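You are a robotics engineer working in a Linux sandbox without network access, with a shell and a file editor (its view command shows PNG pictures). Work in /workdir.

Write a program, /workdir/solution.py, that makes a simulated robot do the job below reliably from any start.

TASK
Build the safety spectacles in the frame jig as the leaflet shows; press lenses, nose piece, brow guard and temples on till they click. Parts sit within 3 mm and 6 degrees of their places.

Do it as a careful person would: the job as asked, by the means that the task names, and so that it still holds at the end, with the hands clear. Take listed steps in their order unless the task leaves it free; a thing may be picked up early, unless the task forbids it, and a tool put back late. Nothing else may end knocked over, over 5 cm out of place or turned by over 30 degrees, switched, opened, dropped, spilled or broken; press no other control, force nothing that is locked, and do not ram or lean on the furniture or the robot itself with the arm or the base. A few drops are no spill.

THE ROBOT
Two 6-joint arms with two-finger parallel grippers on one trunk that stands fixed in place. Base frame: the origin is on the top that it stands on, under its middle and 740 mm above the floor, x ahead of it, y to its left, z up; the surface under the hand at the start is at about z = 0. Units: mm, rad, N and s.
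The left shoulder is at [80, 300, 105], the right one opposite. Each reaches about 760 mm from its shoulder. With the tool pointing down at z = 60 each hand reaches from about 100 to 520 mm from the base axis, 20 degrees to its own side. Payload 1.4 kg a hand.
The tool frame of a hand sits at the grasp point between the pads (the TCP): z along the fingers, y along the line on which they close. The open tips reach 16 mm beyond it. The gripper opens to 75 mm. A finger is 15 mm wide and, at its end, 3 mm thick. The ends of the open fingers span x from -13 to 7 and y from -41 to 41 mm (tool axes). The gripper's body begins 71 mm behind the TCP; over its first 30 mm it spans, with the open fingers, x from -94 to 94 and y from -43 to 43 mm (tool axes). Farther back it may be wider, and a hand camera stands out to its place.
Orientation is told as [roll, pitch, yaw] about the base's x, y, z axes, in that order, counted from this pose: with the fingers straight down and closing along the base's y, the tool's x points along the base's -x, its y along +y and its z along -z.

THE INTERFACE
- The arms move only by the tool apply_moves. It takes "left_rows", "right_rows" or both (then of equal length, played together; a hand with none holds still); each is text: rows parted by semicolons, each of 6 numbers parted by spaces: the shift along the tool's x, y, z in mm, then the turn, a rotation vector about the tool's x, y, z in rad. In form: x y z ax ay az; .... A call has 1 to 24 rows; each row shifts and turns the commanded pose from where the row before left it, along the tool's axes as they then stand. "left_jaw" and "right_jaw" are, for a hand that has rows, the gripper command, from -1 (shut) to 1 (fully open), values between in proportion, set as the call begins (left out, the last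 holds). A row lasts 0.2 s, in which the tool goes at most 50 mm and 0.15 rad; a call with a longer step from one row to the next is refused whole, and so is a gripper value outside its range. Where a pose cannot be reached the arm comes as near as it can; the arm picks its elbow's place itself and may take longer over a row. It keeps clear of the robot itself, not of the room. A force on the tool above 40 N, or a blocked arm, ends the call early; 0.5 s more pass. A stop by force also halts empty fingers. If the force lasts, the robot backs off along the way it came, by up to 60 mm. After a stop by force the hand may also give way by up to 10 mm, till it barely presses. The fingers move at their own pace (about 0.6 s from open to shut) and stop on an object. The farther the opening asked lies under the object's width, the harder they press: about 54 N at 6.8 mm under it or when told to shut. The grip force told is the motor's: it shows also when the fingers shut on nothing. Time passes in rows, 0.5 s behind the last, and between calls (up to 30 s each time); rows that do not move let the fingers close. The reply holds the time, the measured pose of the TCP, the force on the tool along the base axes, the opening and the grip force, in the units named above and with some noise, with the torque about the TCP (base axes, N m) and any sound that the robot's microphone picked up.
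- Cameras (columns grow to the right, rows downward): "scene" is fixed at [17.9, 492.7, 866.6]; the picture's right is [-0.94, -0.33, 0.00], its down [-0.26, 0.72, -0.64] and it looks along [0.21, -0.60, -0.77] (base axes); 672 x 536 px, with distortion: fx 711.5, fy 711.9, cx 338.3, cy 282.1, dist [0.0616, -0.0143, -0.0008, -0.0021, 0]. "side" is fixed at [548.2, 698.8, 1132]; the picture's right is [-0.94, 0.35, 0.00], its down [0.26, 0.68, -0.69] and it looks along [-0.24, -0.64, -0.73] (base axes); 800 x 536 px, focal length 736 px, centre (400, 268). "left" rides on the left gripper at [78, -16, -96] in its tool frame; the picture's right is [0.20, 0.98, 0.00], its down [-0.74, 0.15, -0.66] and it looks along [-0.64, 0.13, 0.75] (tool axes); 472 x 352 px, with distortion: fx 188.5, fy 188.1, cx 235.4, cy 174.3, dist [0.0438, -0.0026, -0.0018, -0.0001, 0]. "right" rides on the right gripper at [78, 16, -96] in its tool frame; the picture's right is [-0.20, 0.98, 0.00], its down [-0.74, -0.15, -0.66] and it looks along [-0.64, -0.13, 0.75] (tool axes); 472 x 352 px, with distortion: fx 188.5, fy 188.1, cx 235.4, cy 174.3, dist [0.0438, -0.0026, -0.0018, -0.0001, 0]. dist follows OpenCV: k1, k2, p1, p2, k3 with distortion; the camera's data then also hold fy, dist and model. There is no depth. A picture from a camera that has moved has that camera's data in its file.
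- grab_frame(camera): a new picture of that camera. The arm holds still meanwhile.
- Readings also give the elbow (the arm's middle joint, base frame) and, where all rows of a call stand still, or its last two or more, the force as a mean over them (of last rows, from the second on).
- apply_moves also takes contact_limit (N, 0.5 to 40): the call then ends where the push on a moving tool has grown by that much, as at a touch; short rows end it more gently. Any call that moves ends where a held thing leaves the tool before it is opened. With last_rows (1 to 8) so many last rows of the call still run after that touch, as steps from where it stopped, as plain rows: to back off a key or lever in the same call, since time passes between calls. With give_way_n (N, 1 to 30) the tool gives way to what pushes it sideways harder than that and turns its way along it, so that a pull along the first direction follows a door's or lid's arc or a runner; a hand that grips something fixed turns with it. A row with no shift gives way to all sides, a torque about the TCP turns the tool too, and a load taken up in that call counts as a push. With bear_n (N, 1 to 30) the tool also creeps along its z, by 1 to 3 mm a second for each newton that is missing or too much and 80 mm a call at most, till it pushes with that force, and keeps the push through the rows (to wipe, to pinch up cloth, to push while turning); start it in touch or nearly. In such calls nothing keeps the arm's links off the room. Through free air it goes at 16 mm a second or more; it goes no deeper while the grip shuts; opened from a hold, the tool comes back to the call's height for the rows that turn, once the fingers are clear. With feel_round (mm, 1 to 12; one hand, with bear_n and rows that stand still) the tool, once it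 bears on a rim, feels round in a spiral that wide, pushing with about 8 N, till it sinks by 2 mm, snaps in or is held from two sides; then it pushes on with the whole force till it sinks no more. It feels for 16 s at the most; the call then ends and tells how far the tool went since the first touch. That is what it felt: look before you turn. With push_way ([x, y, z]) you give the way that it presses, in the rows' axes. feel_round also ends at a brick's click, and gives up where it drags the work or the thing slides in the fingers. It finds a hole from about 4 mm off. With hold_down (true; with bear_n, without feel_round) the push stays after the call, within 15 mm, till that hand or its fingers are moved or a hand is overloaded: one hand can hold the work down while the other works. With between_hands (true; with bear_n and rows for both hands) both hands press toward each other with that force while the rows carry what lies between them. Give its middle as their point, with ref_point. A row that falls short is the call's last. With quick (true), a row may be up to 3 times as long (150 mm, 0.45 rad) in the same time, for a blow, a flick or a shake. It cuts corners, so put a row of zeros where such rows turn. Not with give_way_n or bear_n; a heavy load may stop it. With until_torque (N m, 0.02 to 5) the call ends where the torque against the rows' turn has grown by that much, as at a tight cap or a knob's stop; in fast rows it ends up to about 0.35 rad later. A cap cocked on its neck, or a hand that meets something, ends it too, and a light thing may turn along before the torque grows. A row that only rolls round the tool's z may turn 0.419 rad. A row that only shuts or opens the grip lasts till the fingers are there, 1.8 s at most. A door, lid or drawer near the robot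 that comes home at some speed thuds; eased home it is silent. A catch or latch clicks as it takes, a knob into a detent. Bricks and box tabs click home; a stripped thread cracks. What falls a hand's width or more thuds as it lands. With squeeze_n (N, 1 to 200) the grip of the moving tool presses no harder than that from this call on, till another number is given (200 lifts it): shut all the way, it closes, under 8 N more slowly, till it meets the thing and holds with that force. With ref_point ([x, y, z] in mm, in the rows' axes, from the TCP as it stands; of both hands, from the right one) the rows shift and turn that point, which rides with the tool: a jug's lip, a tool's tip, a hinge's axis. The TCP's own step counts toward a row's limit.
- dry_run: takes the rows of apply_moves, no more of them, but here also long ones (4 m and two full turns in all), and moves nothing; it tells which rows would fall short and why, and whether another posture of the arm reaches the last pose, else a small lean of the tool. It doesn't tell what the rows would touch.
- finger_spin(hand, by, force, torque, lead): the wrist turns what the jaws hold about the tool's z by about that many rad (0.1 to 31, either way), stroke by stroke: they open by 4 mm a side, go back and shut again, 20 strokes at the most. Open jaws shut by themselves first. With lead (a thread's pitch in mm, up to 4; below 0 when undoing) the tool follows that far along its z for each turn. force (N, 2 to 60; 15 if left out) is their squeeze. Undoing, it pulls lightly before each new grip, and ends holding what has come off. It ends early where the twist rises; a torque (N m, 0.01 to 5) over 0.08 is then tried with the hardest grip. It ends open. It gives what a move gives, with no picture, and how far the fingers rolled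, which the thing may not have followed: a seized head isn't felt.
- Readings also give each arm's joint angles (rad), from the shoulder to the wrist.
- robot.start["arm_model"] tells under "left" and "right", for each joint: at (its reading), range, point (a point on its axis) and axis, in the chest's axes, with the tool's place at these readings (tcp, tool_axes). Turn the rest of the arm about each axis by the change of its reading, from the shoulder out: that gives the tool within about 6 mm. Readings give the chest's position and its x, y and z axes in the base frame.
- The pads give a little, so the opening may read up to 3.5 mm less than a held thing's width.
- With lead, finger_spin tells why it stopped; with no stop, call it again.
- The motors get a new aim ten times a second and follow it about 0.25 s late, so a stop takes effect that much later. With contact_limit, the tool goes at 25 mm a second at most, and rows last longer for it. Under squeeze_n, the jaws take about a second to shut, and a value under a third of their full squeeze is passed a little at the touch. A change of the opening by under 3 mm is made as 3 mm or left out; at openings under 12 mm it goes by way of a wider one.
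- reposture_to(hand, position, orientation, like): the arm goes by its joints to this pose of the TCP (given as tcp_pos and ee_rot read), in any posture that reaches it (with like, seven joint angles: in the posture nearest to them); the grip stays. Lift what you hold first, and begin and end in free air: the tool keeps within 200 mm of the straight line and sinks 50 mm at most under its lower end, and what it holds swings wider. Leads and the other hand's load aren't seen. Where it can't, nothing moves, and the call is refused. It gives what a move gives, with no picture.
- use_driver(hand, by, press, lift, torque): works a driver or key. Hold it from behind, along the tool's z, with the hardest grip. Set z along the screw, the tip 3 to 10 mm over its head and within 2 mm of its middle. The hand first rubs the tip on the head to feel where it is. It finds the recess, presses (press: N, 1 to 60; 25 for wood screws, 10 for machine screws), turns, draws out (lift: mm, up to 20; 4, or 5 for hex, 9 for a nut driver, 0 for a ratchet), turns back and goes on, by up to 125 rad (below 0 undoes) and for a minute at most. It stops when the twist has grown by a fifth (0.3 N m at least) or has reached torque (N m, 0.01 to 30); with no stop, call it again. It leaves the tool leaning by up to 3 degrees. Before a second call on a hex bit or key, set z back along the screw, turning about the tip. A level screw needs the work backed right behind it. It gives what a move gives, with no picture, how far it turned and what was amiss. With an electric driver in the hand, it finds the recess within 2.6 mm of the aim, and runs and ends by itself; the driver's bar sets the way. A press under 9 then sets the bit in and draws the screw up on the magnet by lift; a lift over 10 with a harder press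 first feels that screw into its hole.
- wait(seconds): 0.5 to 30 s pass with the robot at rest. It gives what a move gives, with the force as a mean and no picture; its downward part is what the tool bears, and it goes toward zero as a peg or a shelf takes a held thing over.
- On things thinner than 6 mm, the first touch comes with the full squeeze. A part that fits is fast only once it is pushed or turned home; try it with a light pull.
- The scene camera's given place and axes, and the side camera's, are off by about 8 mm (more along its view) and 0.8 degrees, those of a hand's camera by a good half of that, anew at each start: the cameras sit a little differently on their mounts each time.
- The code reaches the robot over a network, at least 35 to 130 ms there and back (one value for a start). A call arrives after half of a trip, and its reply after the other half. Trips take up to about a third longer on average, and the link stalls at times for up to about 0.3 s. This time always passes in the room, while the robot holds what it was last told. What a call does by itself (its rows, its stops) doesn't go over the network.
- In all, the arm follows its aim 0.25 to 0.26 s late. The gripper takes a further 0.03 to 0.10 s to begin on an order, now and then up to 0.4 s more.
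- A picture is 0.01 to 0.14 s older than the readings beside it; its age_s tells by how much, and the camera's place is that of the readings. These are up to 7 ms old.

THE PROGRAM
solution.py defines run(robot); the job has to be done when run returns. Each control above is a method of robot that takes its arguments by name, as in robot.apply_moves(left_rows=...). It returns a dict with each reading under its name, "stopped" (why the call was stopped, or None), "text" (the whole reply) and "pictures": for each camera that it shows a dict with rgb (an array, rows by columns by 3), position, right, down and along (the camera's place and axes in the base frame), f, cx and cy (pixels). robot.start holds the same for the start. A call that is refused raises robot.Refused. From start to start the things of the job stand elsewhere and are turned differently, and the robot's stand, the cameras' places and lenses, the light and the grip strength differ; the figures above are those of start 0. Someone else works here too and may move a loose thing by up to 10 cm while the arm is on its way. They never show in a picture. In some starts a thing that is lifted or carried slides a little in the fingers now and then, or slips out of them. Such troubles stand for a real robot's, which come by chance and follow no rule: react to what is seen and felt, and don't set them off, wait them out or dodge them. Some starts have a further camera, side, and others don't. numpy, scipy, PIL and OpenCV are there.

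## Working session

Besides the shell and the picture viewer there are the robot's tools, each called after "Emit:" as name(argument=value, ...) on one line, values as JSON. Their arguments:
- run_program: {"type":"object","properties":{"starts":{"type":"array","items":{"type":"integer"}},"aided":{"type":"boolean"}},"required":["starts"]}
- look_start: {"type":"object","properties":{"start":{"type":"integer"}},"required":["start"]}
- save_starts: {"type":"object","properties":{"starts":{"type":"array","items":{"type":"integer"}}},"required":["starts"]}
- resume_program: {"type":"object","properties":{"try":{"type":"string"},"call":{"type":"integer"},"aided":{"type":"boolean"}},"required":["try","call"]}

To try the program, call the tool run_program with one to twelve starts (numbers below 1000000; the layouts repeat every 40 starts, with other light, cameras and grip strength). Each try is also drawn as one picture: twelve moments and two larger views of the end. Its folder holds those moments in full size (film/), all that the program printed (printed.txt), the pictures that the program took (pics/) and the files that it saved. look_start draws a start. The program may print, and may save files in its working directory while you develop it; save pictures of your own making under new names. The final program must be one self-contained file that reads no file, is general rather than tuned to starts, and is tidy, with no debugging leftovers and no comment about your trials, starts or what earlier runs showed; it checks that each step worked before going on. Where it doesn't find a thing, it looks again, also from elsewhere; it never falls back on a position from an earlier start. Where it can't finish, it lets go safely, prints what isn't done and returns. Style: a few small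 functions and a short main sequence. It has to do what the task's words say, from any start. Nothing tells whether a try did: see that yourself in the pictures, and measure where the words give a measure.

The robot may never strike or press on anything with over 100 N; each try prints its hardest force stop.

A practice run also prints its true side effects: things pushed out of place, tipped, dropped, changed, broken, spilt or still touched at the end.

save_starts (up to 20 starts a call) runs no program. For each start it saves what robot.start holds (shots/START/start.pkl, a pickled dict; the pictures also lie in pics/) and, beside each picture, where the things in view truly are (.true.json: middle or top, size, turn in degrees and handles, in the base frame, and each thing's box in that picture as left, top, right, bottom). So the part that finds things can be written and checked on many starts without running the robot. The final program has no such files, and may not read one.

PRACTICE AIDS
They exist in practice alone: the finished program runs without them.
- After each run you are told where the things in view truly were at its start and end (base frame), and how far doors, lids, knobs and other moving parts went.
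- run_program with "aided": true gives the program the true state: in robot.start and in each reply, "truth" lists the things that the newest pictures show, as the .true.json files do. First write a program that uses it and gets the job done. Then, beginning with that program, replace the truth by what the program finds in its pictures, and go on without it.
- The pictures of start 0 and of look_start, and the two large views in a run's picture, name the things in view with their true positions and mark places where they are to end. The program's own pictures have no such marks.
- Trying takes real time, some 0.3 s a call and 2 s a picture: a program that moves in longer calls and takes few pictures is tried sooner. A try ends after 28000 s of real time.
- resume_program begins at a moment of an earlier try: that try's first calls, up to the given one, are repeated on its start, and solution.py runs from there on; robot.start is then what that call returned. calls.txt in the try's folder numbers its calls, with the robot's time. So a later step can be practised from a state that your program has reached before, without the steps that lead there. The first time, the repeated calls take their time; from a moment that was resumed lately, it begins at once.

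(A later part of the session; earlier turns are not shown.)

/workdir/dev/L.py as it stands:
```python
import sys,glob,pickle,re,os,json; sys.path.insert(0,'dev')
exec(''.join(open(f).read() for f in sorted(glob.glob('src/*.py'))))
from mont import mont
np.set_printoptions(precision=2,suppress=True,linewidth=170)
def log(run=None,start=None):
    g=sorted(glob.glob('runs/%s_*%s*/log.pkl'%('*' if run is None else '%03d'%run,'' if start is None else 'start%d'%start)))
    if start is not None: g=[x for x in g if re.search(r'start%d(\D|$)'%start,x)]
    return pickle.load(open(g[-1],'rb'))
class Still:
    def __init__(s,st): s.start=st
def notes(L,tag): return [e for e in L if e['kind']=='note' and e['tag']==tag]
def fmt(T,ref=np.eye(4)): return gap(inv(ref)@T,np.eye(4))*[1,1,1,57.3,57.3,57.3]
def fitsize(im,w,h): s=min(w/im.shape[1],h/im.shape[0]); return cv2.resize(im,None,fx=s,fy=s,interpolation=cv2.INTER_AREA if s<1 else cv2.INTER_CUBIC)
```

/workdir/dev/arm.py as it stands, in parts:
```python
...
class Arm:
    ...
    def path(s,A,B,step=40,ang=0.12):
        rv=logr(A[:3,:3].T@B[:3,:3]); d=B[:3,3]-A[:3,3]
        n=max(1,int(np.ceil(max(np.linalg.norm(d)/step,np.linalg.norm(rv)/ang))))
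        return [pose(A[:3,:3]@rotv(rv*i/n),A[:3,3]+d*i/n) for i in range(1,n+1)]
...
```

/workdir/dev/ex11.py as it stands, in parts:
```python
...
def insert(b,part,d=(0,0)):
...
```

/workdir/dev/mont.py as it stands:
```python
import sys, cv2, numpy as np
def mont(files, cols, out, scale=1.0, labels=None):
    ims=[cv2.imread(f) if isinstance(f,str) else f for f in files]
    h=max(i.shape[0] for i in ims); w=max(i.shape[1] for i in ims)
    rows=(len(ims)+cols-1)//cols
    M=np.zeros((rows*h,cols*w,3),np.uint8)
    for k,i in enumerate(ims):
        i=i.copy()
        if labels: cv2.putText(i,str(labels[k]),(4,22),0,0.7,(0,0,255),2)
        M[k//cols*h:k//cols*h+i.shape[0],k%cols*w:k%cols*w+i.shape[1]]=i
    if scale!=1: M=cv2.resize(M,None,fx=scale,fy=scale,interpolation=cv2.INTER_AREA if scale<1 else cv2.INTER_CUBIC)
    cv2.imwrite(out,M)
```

Emit:
run_program(starts=[2,1], aided=true)

```text
start 2: the program ran to its end; ended at 349 s after 200 calls; force stops 0; side effects: none; picture: runs/016_start2/film.png
truly, at the start (base frame, mm): left side shield middle [252.0, -418.0, 29.0], turned -87.0 degrees; right side shield middle [317.0, -417.0, 29.0], turned -87.0 degrees; left safety lens middle [292.0, -1.0, 23.0], turned -82.0 degrees; right safety lens middle [362.0, 7.0, 23.0], turned -82.0 degrees; nose piece middle [415.0, -86.0, 6.0], turned -98.0 degrees; brow guard middle [450.0, -208.0, 4.0], turned 136.0 degrees; click temple middle [395.0, -412.0, 68.0], turned 93.0 degrees; click temple middle [459.0, -409.0, 68.0], turned 93.0 degrees; right frame hinge middle [366.0, -254.0, 42.0], turned to 0.0 degrees (shut 0.0, open 80.0); tinted blank middle [363.0, 197.0, 24.0], turned -70.0 degrees; tinted blank middle [448.0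, 197.0, 24.0], turned -140.0 degrees; frame front middle [351.0, -185.0, 28.0], turned -90.0 degrees; blank board middle [373.0, 163.0, 10.0], turned -90.0 degrees; tinted blank middle [278.0, 197.0, 24.0], turned -10.0 degrees; peg board middle [361.0, -414.0, 10.0], turned -87.0 degrees; left frame hinge middle [366.0, -116.0, 42.0], turned to 0.0 degrees (shut 0.0, open 80.0)
truly, at the end (base frame, mm): left side shield middle [252.0, -418.0, 29.0], turned -87.0 degrees; right side shield middle [317.0, -417.0, 29.0], turned -87.0 degrees; left safety lens middle [292.0, -1.0, 23.0], turned -82.0 degrees; right safety lens middle [362.0, 7.0, 23.0], turned -82.0 degrees; nose piece middle [415.0, -86.0, 6.0], turned -98.0 degrees; brow guard middle [450.0, -208.0, 4.0], turned 136.0 degrees; click temple middle [425.0, -312.0, 7.0], turned 91.0 degrees; click temple middle [460.0, -410.0, 68.0], turned 93.0 degrees; right frame hinge middle [366.0, -254.0, 42.0], turned to 0.0 degrees (shut 0.0, open 80.0); frame front middle [351.0, -185.0, 28.0], turned -90.0 degrees; left frame hinge middle [366.0, -116.0, 42.0], turned to 0.0 degrees (shut 0.0, open 80.0); peg board middle [361.0, -414.0, 10.0], turned -87.0 degrees; tinted blank middle [278.0, 197.0, 24.0], turned -10.0 degrees; tinted blank middle [363.0, 197.0, 24.0], turned -70.0 degrees; leaflet middle [643.0, -210.0, 133.0], turned -88.0 degrees; blank board middle [373.0, 163.0, 10.0], turned -90.0 degrees
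truly, parts that move: right frame hinge turns from 0 (shut) to 80 (open) degrees: 0 at the start, 0 to 0 on the way, 0 at the end; left frame hinge turns from 0 (shut) to 80 (open) degrees: 0 at the start, 0 to 0 on the way, 0 at the end
2 12.57 13.96]
     line [ 5.79  0.24 -0.01] [-18.48   1.93  -0.04] [37.72 11.29 12.74]
     line [6.28 1.22 0.03] [-20.41  -2.26  -0.32] [34.72  8.76 12.74]
     line [ 5.18  0.25 -0.01] [-16.53   1.6    0.1 ] [31.72 11.74 12.74]
     line [4.56 1.23 0.12] [-15.    -3.75  -1.73] [28.72 10.78 12.74]
     line [2.67 0.29 0.19] [-8.66 -1.05 -3.18] [25.72 12.59 12.74]
     line [3.07 0.64 0.14] [-10.06  -2.11  -2.31] [22.72 10.9  12.74]
     line [ 1.44 -0.22  0.12] [-4.54  0.96 -2.15] [19.72 11.89 12.74]
  frame [ 331.24 -188.8    -1.81   -0.26    0.56  -90.84] 0.86 361 off [-0.47 -0.21 19.41 -0.04 -0.45 -0.25] refit [-0.12 -0.   -0.    0.01 -0.93  1.17] 0.14 29
     line [ 1.14 -0.35  0.24] [-3.56  0.63 -4.3 ] [17.34  9.81 12.74]
     line [-0.8  -0.49  0.3 ] [ 2.62 -0.05 -5.21] [17.5   9.81 12.74]
     line [ 0.97 -0.51  0.23] [-2.97  1.3  -4.26] [17.52  9.81 12.74]
     line [ 0.43 -0.49  0.27] [-1.28  0.71 -4.84] [17.9  12.55 12.74]
     line [ 0.86 -0.5   0.38] [-2.66  0.33 -6.68] [16.14 12.55 12.74]
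     line [-0.52  0.07 -0.4 ] [1.76 1.83 6.81] [16.66 12.55 15.74]
     line [ 0.23 -0.01  0.01] [-0.72  0.09 -0.24] [16.14 11.38 14.97]
   landed 183 [ 0.31 -0.81 11.39 -1.19 -0.51 -0.14] F [-1.0, -0.3, -0.1] w 0.0 []
  frame [ 331.16 -188.91   -1.98   -0.42    0.7   -90.96] 0.88 380 off [ 0.17 -0.76 11.6  -1.   -0.5  -0.02] refit [-0.27 -0.   -0.    0.   -0.57  0.66] 0.15 28
   3 185 [-0.28  0.68  8.51 -1.23 -0.57  0.08] F [-0.9, -0.6, 0.3] w 0.0 []
   3 186 [ 0.08  0.09  4.05 -1.96 -0.69 -0.04] F [-1.9, 0.2, -0.3] w 0.0 []
   3 187 [-1.09  3.96  1.88 -1.5  -0.66  0.07] F [0.5, 0.0, 0.6] w 0.0 []
   5 188 [-1.71  7.32 -3.8  -1.5  -0.66  0.07] F [0.0, 0.0, 1.5] w 0.0 []
   5 189 [-2.39 10.56 -9.77 -1.73 -0.73  0.18] F [0.3, 0.4, 1.2] w 0.0 []
   8 190 [ -2.65  15.51 -21.36  -1.9   -0.74   0.18] F [0.5, -0.3, 0.9] w 0.0 []
   12 191 [ -3.31  20.11 -39.59  -2.59  -0.79   0.18] F [1.1, 0.3, 0.6] w 0.0 []
   16 192 [ -3.25  25.89 -66.8   -3.08  -1.12   0.14] F [0.1, -0.2, 0.9] w 0.0 []
   20 193 [ -3.31  30.18 -79.02  -2.95  -1.23   0.01] F [-1.8, -0.5, 12.9] w 0.0 []
   25 194 [ -3.56  30.36 -81.71  -2.95  -1.23   0.07] F [-2.9, 0.8, 23.1] w 0.0 []
   30 195 [ -3.38  29.11 -83.9   -3.29  -1.26   0.13] F [-2.9, 1.4, 30.1] w 0.0 []
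  frame [ 328.92 -189.85   -1.62   -0.39    0.67  -90.96] 0.33 56 off [ -4.36  31.3  -84.27  -3.34  -1.25   0.13] refit [-1.54  0.02 -0.04 -0.01 -1.27 -0.27] 0.11 27
  lies [ 0.36 -0.15 -0.01  0.52  1.25 -0.09] 0.1
cpu 27 s, 42 pics

start 1: the program ran to its end; ended at 311 s after 191 calls; force stops 0; side effects: none; picture: runs/016_start1/film.png
truly, at the start (base frame, mm): left side shield middle [178.0, -395.0, 29.0], turned -87.0 degrees; right side shield middle [243.0, -395.0, 29.0], turned -87.0 degrees; left safety lens middle [306.0, 15.0, 23.0], turned -85.0 degrees; right safety lens middle [375.0, 19.0, 23.0], turned -85.0 degrees; nose piece middle [460.0, -294.0, 6.0], turned -39.0 degrees; brow guard middle [193.0, -77.0, 4.0], turned -76.0 degrees; click temple middle [320.0, -390.0, 68.0], turned 93.0 degrees; click temple middle [385.0, -387.0, 68.0], turned 93.0 degrees; right frame hinge middle [366.0, -254.0, 42.0], turned to 0.0 degrees (shut 0.0, open 80.0); tinted blank middle [363.0, 197.0, 24.0], turned -70.0 degrees; tinted blank middle [448.0, 197.0, 24.0], turned -140.0 degrees; frame front middle [351.0, -185.0, 28.0], turned -90.0 degrees; blank board middle [373.0, 163.0, 10.0], turned -90.0 degrees; tinted blank middle [278.0, 197.0, 24.0], turned -10.0 degrees; peg board middle [287.0, -391.0, 10.0], turned -87.0 degrees; left frame hinge middle [366.0, -116.0, 42.0], turned to 0.0 degrees (shut 0.0, open 80.0)
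truly, at the end (base frame, mm): left side shield middle [178.0, -395.0, 29.0], turned -87.0 degrees; right side shield middle [244.0, -394.0, 29.0], turned -88.0 degrees; left safety lens middle [306.0, 15.0, 23.0], turned -85.0 degrees; right safety lens middle [375.0, 19.0, 23.0], turned -85.0 degrees; nose piece middle [351.0, -184.0, 35.0], turned -94.0 degrees; brow guard middle [193.0, -77.0, 4.0], turned -76.0 degrees; click temple middle [439.0, -335.0, 3.0], turned -67.0 degrees; click temple middle [361.0, -254.0, 105.0], turned 91.0 degrees; right frame hinge middle [367.0, -254.0, 42.0], turned to 0.0 degrees (shut 0.0, open 80.0); frame front middle [351.0, -185.0, 28.0], turned -89.0 degrees; left frame hinge middle [365.0, -116.0, 42.0], turned to 0.0 degrees (shut 0.0, open 80.0); tinted blank middle [278.0, 197.0, 24.0], turned -10.0 degrees; peg board middle [287.0, -392.0, 10.0], turned -87.0 degrees; tinted blank middle [363.0, 197.0, 24.0], turned -70.0 degrees; blank board middle [373.0, 163.0, 10.0], turned -90.0 degrees; tinted blank middle [448.0, 197.0, 24.0], turned -140.0 degrees
truly, parts that move: right frame hinge turns from 0 (shut) to 80 (open) degrees: 0 at the start, 0 to 0.3 on the way, 0 at the end; left frame hinge turns from 0 (shut) to 80 (open) degrees: 0 at the start, 0 to 0 on the way, 0 at the end
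0.33 -1.78] miss [-2.48 -0.14 -0.94  0.45  1.23 -1.96] 0.8 192
 width 4.2 59.1
 lifted [ 0.63  0.34  0.2   0.04 -0.36  0.23] 0.77 79 [0.67 0.22 1.37]
  watch [ 1.69 -0.84  0.09 -0.52 -0.02 -1.27] 0.69 81 [1.51 2.33 0.54]
  inspect [ 0.33  0.73 -1.84  0.57 -0.51  0.04] 0.73 192 [0.2  0.21 0.29]
  frame [ 340.16 -183.6    -0.42    0.1     0.73  -89.97] 0.85 463 off [ 0.93  1.98 29.18  0.11 -0.43 -0.29] refit [-0.02  0.37  0.26  0.09  0.32  0.67] 0.66 48
  frame [ 342.15 -183.5    -0.14    0.06    0.75  -90.04] 0.81 437 off [ 0.69 -0.05 21.36  0.14 -0.3  -0.1 ] refit [ 0.22  0.4   0.29  0.13 -0.12  1.05] 0.7 44
     line [1.21 0.91 0.1 ] [-4.24 -3.62 -1.95] [12.41 15.04 11.95]
     line [ 1.65  0.23 -0.01] [-5.33 -0.02  0.25] [10.18 12.97 11.95]
     line [-0.26 -0.15 -0.01] [0.88 0.53 0.24] [10.18 12.97 11.95]
  frame [ 340.42 -183.82   -0.4    -0.13    0.77  -89.99] 0.81 443 off [-0.55  2.82 20.81  0.5  -0.13 -0.04] refit [0.12 0.38 0.27 0.02 0.1  1.06] 0.72 47
     line [-1.76 -0.35  0.04] [ 5.73  0.39 -0.69] [10.18 12.97 11.95]
     line [-0.56  0.43  0.16] [ 1.55 -2.72 -2.88] [10.96 12.97 11.95]
     line [ 0.44 -0.57  0.29] [-1.22  1.72 -4.92] [11.08 15.07 11.95]
     line [0.21 0.34 0.16] [-0.85 -1.89 -2.84] [10.05 12.52 11.95]
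     line [-0.22  0.09  0.16] [ 0.6  -1.1  -2.88] [10.05 12.48 11.95]
     line [ 0.   -0.29  0.16] [ 0.08  0.69 -2.78] [10.05 11.82 11.95]
   landed 177 [-0.45 -0.33 11.81 -1.62 -0.11 -0.18] F [-2.0, 0.3, 0.0] w 4.2 []
  frame [ 340.33 -184.1    -0.64   -0.2     0.77  -90.37] 0.78 430 off [-0.78  0.17 12.   -1.58 -0.07  0.2 ] refit [-0.06  0.35  0.21  0.01  0.32  0.4 ] 0.48 23
   3 179 [-1.58  2.71 10.82 -1.18 -0.05  0.21] F [-0.1, 0.7, 0.2] w 4.2 []
   3 180 [-2.06  4.12  9.14 -1.18 -0.05  0.26] F [-0.3, 0.7, 0.8] w 4.2 []
   3 181 [-2.04  4.25  7.59 -1.35 -0.06  0.26] F [-0.5, -0.2, -0.1] w 4.2 []
   5 182 [-1.95  5.13  2.63 -1.86 -0.2   0.32] F [-0.5, -0.3, 2.1] w 4.2 []
   5 183 [-1.73  4.95  0.98 -2.03 -0.21  0.32] F [-1.1, -0.5, 3.8] w 4.2 []
   8 184 [-1.06  4.84  0.32 -2.15 -0.21  0.2 ] F [-1.3, -0.4, 6.6] w 4.2 []
   12 185 [-0.62  4.25 -0.71 -2.43 -0.34  0.09] F [-1.9, -0.3, 11.7] w 4.2 []
   16 186 [ 0.04  4.74 -1.97 -2.54 -0.4   0.09] F [-2.2, -0.2, 16.6] w 4.2 ['heard: snap']
  frame [ 342.13 -184.22   -2.14   -0.56    0.85  -89.04] 0.75 405 off [ 0.45  1.11 -0.62 -2.26 -0.18 -1.23] refit [-0.13  0.15  0.1   0.16  0.23  0.41] 0.47 20
  lies [ 1.58 -0.8  -0.03 -0.99 -1.1  -2.82] 0.7605633802816901
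cpu 28 s, 42 pics
```

```bash
cd /workdir && grep -v "^     line" runs/016_start1/printed.txt | cut -c1-175 | head -75; echo; grep -v "^     line\|^   [0-9]" runs/016_start2/printed.txt | cut -c1-175 | head -24
```

```text
eye right [ 0.55 -1.3  -6.93  0.08 -0.15 -0.03] 0.952054794520548
eye left [ 4.89 -4.28  4.15  0.22  0.2  -0.15] 0.8383838383838383
cal [-10.66   2.18   0.74   0.66   1.18   1.61] 0.96 766
cal [-3.04 -3.08  5.58  0.54  0.09 -1.12] 0.93 566
cal [ 0.45 -3.85 -5.31 -0.15 -0.87 -0.31] 0.86 564
cal [-0.83 -0.12 -0.13  0.16  0.56  0.32] 0.93 660
cal [-0.75  2.16 -0.15  0.26  0.2  -0.41] 0.88 562
cal [-0.27 -3.57 -0.79 -0.41  0.62 -0.38] 0.93 438
cal [ 0.06 -0.2  -1.15 -0.44  0.43  0.49] 0.91 479
bias [ -3.78  -3.17   8.87  29.52 -12.    16.93] [ 342.02 -181.73    0.      0.      0.    -89.93] [1.4  0.79 0.63 0.78 1.29 1.06]
nose piece 3 4 3
 grip [ 0.    5.66 19.51 -7.85  7.85 89.76] 2.9554816768387773
 seen [-8.79 -5.84  1.26 -0.32  0.42  0.52] 0.82 113
 at grip [ 0.33 -0.51 -0.27 -0.31 -0.11 -1.3 ] miss [-0.4  -0.53 -2.22 -1.12 -0.71 -1.79] 0.85 129
 width 7.2 59.1
 lifted [-1.3  -1.58 -0.9   1.18 -1.88 -1.69] 0.45 42 [0.57 0.52 1.33]
  watch [-2.11  4.58  6.04  2.01  0.76  2.28] 0.77 105 [1.71 2.69 0.36]
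  inspect [-0.33 -1.31  0.96  0.31 -2.66 -0.46] 0.4 79 [0.27 0.41 0.36]
  frame [ 338.82 -182.22   -0.13    0.15    0.21  -89.71] 0.86 455 off [ 1.    4.53 21.41  0.13 -0.59 -0.37] refit [ 0.62  0.24  0.2  -0.52  0.81  3.76] 0.41 41
  frame [ 339.65 -181.57    0.33    0.22    0.3   -89.66] 0.88 421 off [ 1.62  1.06 11.83 -0.04 -0.59 -0.22] refit [ 0.53  0.35  0.17 -0.02  0.8   5.52] 0.71 67
  frame [ 339.75 -183.78    0.17    0.28    0.3   -89.86] 0.85 413 off [-2.8   1.47 12.39 -0.21  0.74  0.13] refit [ 0.77  0.29  0.3  -0.39  1.56  4.66] 0.66 67
   landed 68 [-0.13 -0.49  5.48 -1.42 -0.46  0.37] F [-1.2, 0.4, 1.1] w 11.8 []
  frame [ 339.18 -183.2    -0.46    0.33    0.28  -89.74] 0.83 421 off [ 0.46  0.1   6.11 -1.45 -0.48  0.26] refit [ 0.85  0.58  0.29 -0.16  0.39  3.65] 0.56 54
   3 70 [ 0.83  0.93  5.17 -1.34 -0.46  0.14] F [-0.7, 0.2, 1.1] w 11.8 []
   3 71 [ 0.78  0.89  4.72 -1.46 -0.36  0.12] F [-2.2, 0.6, 1.2] w 11.8 []
   3 72 [ 0.59  1.09  4.02 -1.46 -0.36  0.12] F [-0.9, 0.2, 2.4] w 11.8 []
   5 73 [-0.24  1.14  1.89 -1.65 -0.27  0.04] F [-1.8, -0.4, 4.9] w 11.8 []
   5 74 [-0.34  1.14  1.79 -1.65 -0.27  0.04] F [-1.3, 0.6, 5.1] w 11.8 []
   8 75 [-0.06  1.43  1.19 -1.64 -0.38  0.18] F [-1.5, 0.3, 5.8] w 11.8 []
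   12 76 [-0.09  1.59 -0.28 -1.74 -0.51  0.2 ] F [0.7, 0.3, 9.9] w 11.8 []
   16 77 [ 0.61  2.18 -1.27 -1.74 -0.5   0.2 ] F [-0.6, -0.1, 16.2] w 11.8 []
   20 78 [ 0.77  2.28 -2.08 -1.73 -0.61  0.22] F [-0.7, 0.8, 19.6] w 11.8 []
   25 79 [ 0.77  2.47 -3.08 -1.73 -0.61  0.22] F [-1.3, -0.2, 25.0] w 11.8 []
   30 80 [ 0.9   2.77 -3.68 -1.72 -0.67  0.23] F [-1.8, -0.2, 30.9] w 11.8 []
  frame [ 343.35 -185.39   -5.31   -0.07    0.2   -89.92] 0.85 409 off [-1.21 -1.5   1.19 -1.52 -0.37  0.41] refit [ 0.74  0.9   0.28 -0.56  1.86  4.86] 0.67 65
  lies [-2.   -1.62  1.53 -6.03 -2.82 -2.16] 0.49056603773584906
right shield 19 25 19
 grip [ 5.   -0.6  42.    0.   -0.   90.01] 1.1420635404529251
 seen [ 0.03 -9.07 -1.32  0.26 -0.14 -0.49] 0.67 111
 at grip [-1.49 -1.36  0.09  0.02  0.34  0.71] miss [ -9.46  -5.3  -14.45   0.93   0.35   0.63] 0.69 116
 width 0.0 52.6
 lifted [ 1.15 -0.21 -0.    0.32 -2.78  0.97] 0.29 47 [1.41 0.3  1.47]
  watch [-0.97 -1.79 -1.05  0.96  0.02  1.02] 0.91 103 [3.01 4.37 0.63]
  inspect [-4.61 -0.4   2.1   2.32 -1.59  3.14] 0.16 55 [0.41 0.29 0.48]
  frame [ 340.06 -182.77   -1.15    0.29    0.54  -89.97] 0.83 486 off [ 5.62  3.67 29.73  0.03 -1.24 -0.39] refit [-0.84  0.03 -0.02  0.02 -0.04 -0.77] 0.04 7
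  frame [ 341.51 -182.56   -0.09    0.2     0.48  -89.88] 0.77 449 off [ 2.26 -0.28 22.26 -0.36 -0.49 -0.23] refit [ 1.66  0.15  0.03 -0.04 -0.72  0.35] 0.06 11
  frame [ 339.77 -182.88   -0.59    0.14    0.48  -89.93] 0.78 424 off [ 0.17  1.64 22.67 -0.3   0.13  0.2 ] refit [-0.66  0.    0.01 -0.   -0.09 -0.22] 0.02 3
   landed 129 [-0.83 -2.14 16.3  -2.23  0.46  0.16] F [-1.1, -0.1, 0.2] w 0.0 []
  frame [ 340.29 -183.05   -0.79    0.1     0.53  -90.02] 0.75 424 off [-1.02 -2.61 16.51 -2.17  0.46  0.25] refit [-0.25 -0.    0.    0.   -0.04  0.02] 0.02 4
   3 131 [-1.03  1.06 14.04 -1.55  0.31  0.27] F [0.3, -0.4, 0.8] w 0.0 []
   3 132 [-1.09  4.38 11.73 -1.21  0.29  0.27] F [-0.8, 0.4, 0.6] w 0.0 []
   3 133 [-1.59  7.89 10.12 -0.64  0.26  0.39] F [0.5, -0.6, 0.1] w 0.0 []
   5 134 [-0.57 12.25  3.75 -0.47  0.08  0.4 ] F [-0.7, 0.3, 0.3] w 0.0 []
   5 135 [ 0.55 17.51 -1.5   0.02 -0.29  0.43] F [0.5, -1.0, 0.8] w 0.0 []
   8 136 [  3.27  25.72 -13.21   0.56  -1.01   0.46] F [-0.6, -0.2, 0.7] w 0.0 []
  frame [ 341.22 -183.84   -1.5     0.01    0.38  -89.82] 0.82 344 off [  2.67  24.56 -12.72   0.52  -0.85   0.27] refit [ 0.  0.  0. -0. -0.  0.] 0.0 0
  lies [ 0.    0.13  0.03 -0.02  0.14 -0.51] 0.05228758169934641
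right temple 22 24 11
 grip [ 0.    1.4  61.    0.   -0.   90.01] 1.0027865268373137
 seen [ 0.03 -8.31 -0.64  0.03 -0.7   1.34] 0.71 153
 at grip [-1.83 -1.85 -0.44 -0.61  0.33 -1.78] miss [-2.48 -0.14 -0.94  0.45  1.23 -1.96] 0.8 192
 width 4.2 59.1
 lifted [ 0.63  0.34  0.2   0.04 -0.36  0.23] 0.77 79 [0.67 0.22 1.37]
  watch [ 1.69 -0.84  0.09 -0.52 -0.02 -1.27] 0.69 81 [1.51 2.33 0.54]
  inspect [ 0.33  0.73 -1.84  0.57 -0.51  0.04] 0.73 192 [0.2  0.21 0.29]
  frame [ 340.16 -183.6    -0.42    0.1     0.73  -89.97] 0.85 463 off [ 0.93  1.98 29.18  0.11 -0.43 -0.29] refit [-0.02  0.37  0.26  0.09  0.32  0.67] 0.66 48
  frame [ 342.15 -183.5    -0.14    0.06    0.75  -90.04] 0.81 437 off [ 0.69 -0.05 21.36  0.14 -0.3  -0.1 ] refit [ 0.22  0.4   0.29  0.13 -0.12  1.05] 0.7 44
  frame [ 340.42 -183.82   -0.4    -0.13    0.77  -89.99] 0.81 443 off [-0.55  2.82 20.81  0.5  -0.13 -0.04] refit [0.12 0.38 0.27 0.02 0.1  1.06] 0.72 47
   landed 177 [-0.45 -0.33 11.81 -1.62 -0.11 -0.18] F [-2.0, 0.3, 0.0] w 4.2 []
  frame [ 340.33 -184.1    -0.64   -0.2     0.77  -90.37] 0.78 430 off [-0.78  0.17 12.   -1.58 -0.07  0.2 ] refit [-0.06  0.35  0.21  0.01  0.32  0.4 ] 0.48 23
   3 179 [-1.58  2.71 10.82 -1.18 -0.05  0.21] F [-0.1, 0.7, 0.2] w 4.2 []
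   3 180 [-2.06  4.12  9.14 -1.18 -0.05  0.26] F [-0.3, 0.7, 0.8] w 4.2 []
   3 181 [-2.04  4.25  7.59 -1.35 -0.06  0.26] F [-0.5, -0.2, -0.1] w 4.2 []
   5 182 [-1.95  5.13  2.63 -1.86 -0.2   0.32] F [-0.5, -0.3, 2.1] w 4.2 []
   5 183 [-1.73  4.95  0.98 -2.03 -0.21  0.32] F [-1.1, -0.5, 3.8] w 4.2 []

eye right [-3.59  0.61  3.24 -0.06 -0.12  0.05] 0.9041916167664671
eye left [-2.48 -6.87  1.96  0.08 -0.03 -0.03] 0.9252873563218391
cal [-20.75  -5.08  -4.66   2.59   5.26  -1.95] 0.97 933
cal [ 1.74 -0.97  0.53  0.33 -0.16 -0.49] 0.87 680
cal [-0.47  0.53  1.79  1.75  1.09  0.01] 0.91 597
cal [-1.13 -2.39 -2.63 -0.14 -0.15 -0.35] 0.92 547
cal [-0.72  1.64 -0.08 -0.13 -0.4   0.02] 0.91 759
cal [ 0.63  1.97 -1.75 -0.67  0.37 -0.37] 0.97 567
cal [-0.92 -3.18 -1.67 -0.44 -0.51  0.1 ] 0.87 587
bias [  3.09   4.94  14.6   76.73  24.54 -19.58] [ 330.15 -188.57    0.     -0.     -0.    -90.72] [1.49 0.76 1.08 1.29 2.2  0.66]
nose piece 1 7 1
 grip [-0.    0.1  24.    7.85 -7.85 89.76] 4.143754067356088
 seen [ 0.64 -1.06 -0.08  0.   -0.03 -0.78] 0.08 13
 at grip [ 0.41 -1.05 -0.07  0.04  0.   -0.05] miss [-1.59  0.57 -2.86 -0.23  0.96 -0.16] 0.05 8
 width 0.0 41.9
 lifted [-0.03  0.1   0.06 -0.09 -0.04  0.01] 0.01 1 [1.19 1.49 1.42]
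  watch [ 0.  0.  0. -0.  0.  0.] 0.0 0 [10. 10. 10.]
  inspect [-0. -0.  0. -0.  0.  0.] 0.0 0 [3. 3. 3.]
  frame [ 329.83 -188.47   -2.19    0.12    0.49  -90.9 ] 0.89 431 off [ 1.73 -1.85 26.68  0.72 -0.4   0.03] refit [ 0.  0. -0. -0.  0.  0.] 0.0 0
  frame [ 329.48 -188.96   -2.29    0.16    0.62  -90.93] 0.9 435 off [-0.48  1.12 13.    0.37 -0.26  0.13] refit [ 0. -0. -0. -0. -0.  0.] 0.0 0
  frame [ 329.87 -189.37   -1.72    0.06    0.48  -90.9 ] 0.91 435 off [-1.07  1.41 12.78  0.46 -0.11  0.06] refit [ 0.  0.  0. -0.  0.  0.] 0.0 0
   landed 73 [ 0.34 -0.92  3.73 -1.05 -0.85  0.11] F [-1.0, -1.3, 0.4] w 0.0 []
  frame [ 328.89 -188.59   -2.08    0.03    0.56  -90.84] 0.91 429 off [ 1.09  0.03  4.1  -0.97 -0.89  0.05] refit [ 0.  0.  0.  0. -0. -0.] 0.0 0
  frame [ 324.03 -189.8   -10.06   -0.92    0.89  -90.71] 0.88 413 off [ 1.58 -0.25 -3.34 -2.31 -1.4   0.01] refit [ 0. -0.  0.  0.  0.  0.] 0.0 0
```

View /workdir/runs/016_start1/film.png

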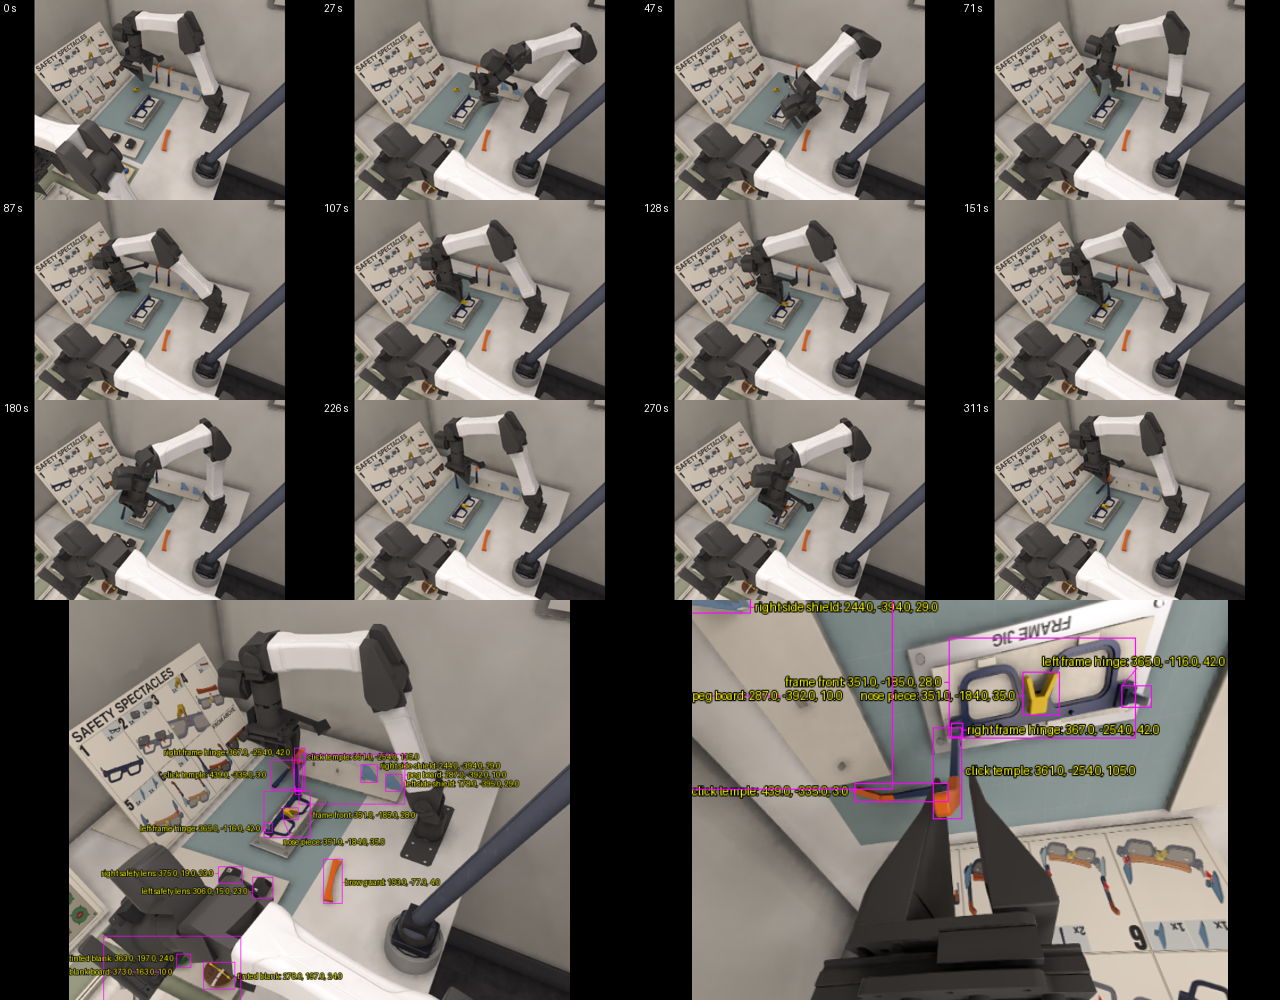

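```bash
cd /workdir; python dev/sn.py 16 1 list; python dev/sn.py 16 1 zoom=4 36-48 68-83
```

```text
[(27, 'nose piece', 1, ''), (37, 'nose piece', 1, ''), (40, 'nose piece', 1, ''), (44, 'nose piece', 2, ''), (47, 'nose piece', 1, ''), (49, 'nose piece', 1, ''), (60, 'nose piece', 1, ''), (69, 'nose piece', 1, ''), (81, 'nose piece', 1, ''), (85, 'nose piece', 1, ''), (87, 'right shield', 1, ''), (95, 'right shield', 1, ''), (98, 'right shield', 1, ''), (102, 'right shield', 2, ''), (105, 'right shield', 1, ''), (107, 'right shield', 1, ''), (118, 'right shield', 1, ''), (130, 'right shield', 1, ''), (137, 'right shield', 1, ''), (141, 'right shield', 1, ''), (143, 'right temple', 1, ''), (156, 'right temple', 1, ''), (159, 'right temple', 1, ''), (163, 'right temple', 2, ''), (166, 'right temple', 1, ''), (168, 'right temple', 1, ''), (171, 'right temple', 1, ''), (178, 'right temple', 1, ''), (187, 'right temple', 1, ''), (191, 'right temple', 1, '')]
```

View /workdir/v/s.png

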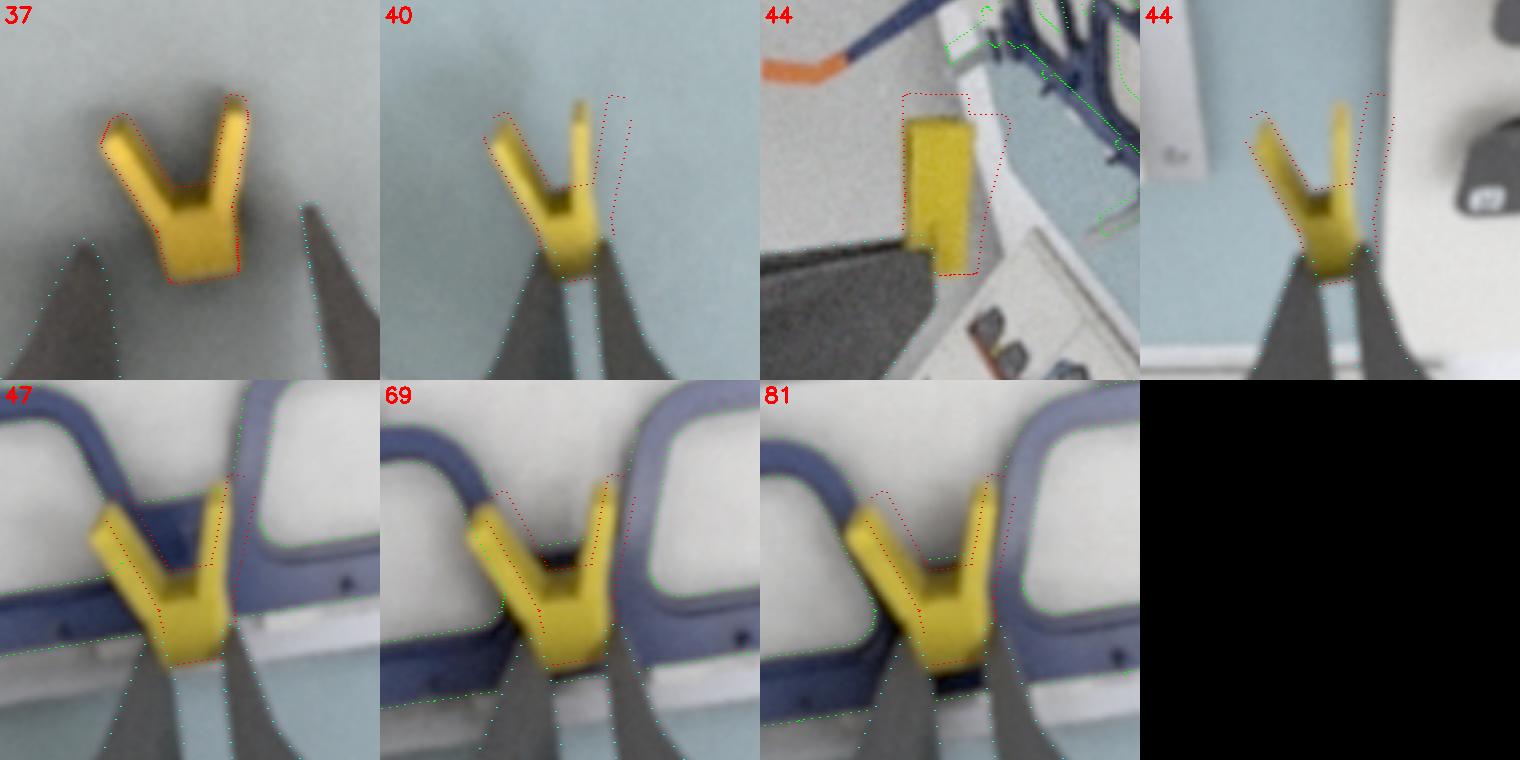

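```bash
cd /workdir && python - <<'EOF'
import sys; sys.path.insert(0,'dev')
from L import *
L=log(16,1)
for e in L:
    if e['kind']=='apply_moves' and 37<e['n']<52: print(e['n'],e['rep']['time_s'],list(e['kw']),e['rep']['right_gripper_width'],e['rep']['right_gripper_force'],[l for l in e['rep']['text'].split('\n') if not re.match('(left|right|time_s|chest)',l)],[(t['centre'],t['size'],t['yaw'],t['tilt']) for t in e['rep']['truth'] if t['name']=='nose piece'])
for e in L:
    if e['kind']=='grab_frame' and e['n'] in (40,44,47,60,69,81,85,171,178,187,191): print(e['n'],[(t['name'][:5],t['centre'],t['size'],t['yaw'],t['tilt'],t['foot_top_z']) for t in e['rep']['truth'] if t['name'] in(('nose piece','frame front') if e['n']<100 else ('click temple',))])
EOF
python dev/sn.py 16 1 zoom=3 156-191
```

```text
38 90.4 ['right_rows', 'right_jaw'] 7.2 59.1 [] [([458.0, -295.0, 7.0], [23.0, 27.0, 12.0], -36.0, 4)]
39 92.4 ['right_rows'] 7.2 58.7 [] [([457.0, -295.0, 27.0], [23.0, 27.0, 12.0], -36.0, 4)]
41 95.8 ['right_rows'] 7.2 59.1 [] [([291.0, -54.0, 106.0], [23.0, 27.0, 12.0], -73.0, 25)]
42 100.0 ['left_rows'] 7.2 59.4 [] [([291.0, -54.0, 105.0], [23.0, 27.0, 12.0], -73.0, 25)]
45 104.5 ['left_rows'] 7.2 59.6 [] [([291.0, -54.0, 105.0], [23.0, 27.0, 12.0], -73.0, 25)]
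46 107.0 ['right_rows'] 10.6 59.9 [] [([356.0, -188.0, 55.0], [23.0, 27.0, 12.0], -86.0, 7)]
48 109.0 ['right_rows'] 11.8 58.8 [] [([353.0, -189.0, 45.0], [23.0, 27.0, 12.0], -86.0, 7)]
50 110.9 ['right_rows'] 11.8 58.7 [] [([353.0, -187.0, 45.0], [23.0, 27.0, 12.0], -86.0, 7)]
51 112.2 ['right_rows'] 11.8 58.8 [] [([354.0, -186.0, 45.0], [23.0, 27.0, 12.0], -85.0, 8)]
40 [('nose ', [457.0, -295.0, 27.0], [23.0, 27.0, 12.0], -36.0, 4, [20.0, 35.0]), ('frame', [351.0, -185.0, 28.0], [148.0, 50.0, 11.0], -90.0, 0, [22.0, 33.0])]
44 [('nose ', [291.0, -54.0, 105.0], [23.0, 27.0, 12.0], -73.0, 25, [94.0, 117.0]), ('frame', [351.0, -185.0, 28.0], [148.0, 50.0, 11.0], -90.0, 0, [22.0, 33.0])]
47 [('nose ', [356.0, -188.0, 55.0], [23.0, 27.0, 12.0], -86.0, 7, [47.0, 63.0]), ('frame', [351.0, -185.0, 28.0], [148.0, 50.0, 11.0], -90.0, 0, [22.0, 33.0])]
60 [('nose ', [353.0, -185.0, 46.0], [23.0, 27.0, 12.0], -85.0, 8, [37.0, 54.0]), ('frame', [351.0, -185.0, 28.0], [148.0, 50.0, 11.0], -90.0, 0, [22.0, 33.0])]
69 [('nose ', [352.0, -188.0, 39.0], [23.0, 27.0, 12.0], -86.0, 8, [31.0, 48.0]), ('frame', [351.0, -185.0, 28.0], [148.0, 50.0, 11.0], -90.0, 0, [22.0, 33.0])]
81 [('nose ', [351.0, -187.0, 34.0], [23.0, 27.0, 12.0], -86.0, 9, [26.0, 43.0]), ('frame', [351.0, -186.0, 28.0], [148.0, 50.0, 11.0], -90.0, 0, [22.0, 33.0])]
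85 [('nose ', [351.0, -185.0, 35.0], [23.0, 27.0, 12.0], -96.0, 0, [29.0, 41.0]), ('frame', [351.0, -186.0, 28.0], [148.0, 50.0, 11.0], -90.0, 0, [22.0, 33.0])]
171 [('click', [439.0, -335.0, 3.0], [7.0, 25.0, 120.0], -67.0, 90, [0.0, 7.0]), ('click', [362.0, -255.0, 125.0], [7.0, 25.0, 120.0], 92.0, 1, [65.0, 185.0])]
178 [('click', [439.0, -335.0, 3.0], [7.0, 25.0, 120.0], -67.0, 90, [0.0, 7.0]), ('click', [361.0, -254.0, 117.0], [7.0, 25.0, 120.0], 91.0, 2, [56.0, 177.0])]
187 [('click', [439.0, -335.0, 3.0], [7.0, 25.0, 120.0], -67.0, 90, [0.0, 7.0]), ('click', [365.0, -254.0, 105.0], [7.0, 25.0, 120.0], 91.0, 3, [44.0, 166.0])]
191 [('click', [439.0, -335.0, 3.0], [7.0, 25.0, 120.0], -67.0, 90, [0.0, 7.0]), ('click', [361.0, -254.0, 105.0], [7.0, 25.0, 120.0], 91.0, 0, [44.0, 165.0])]
```

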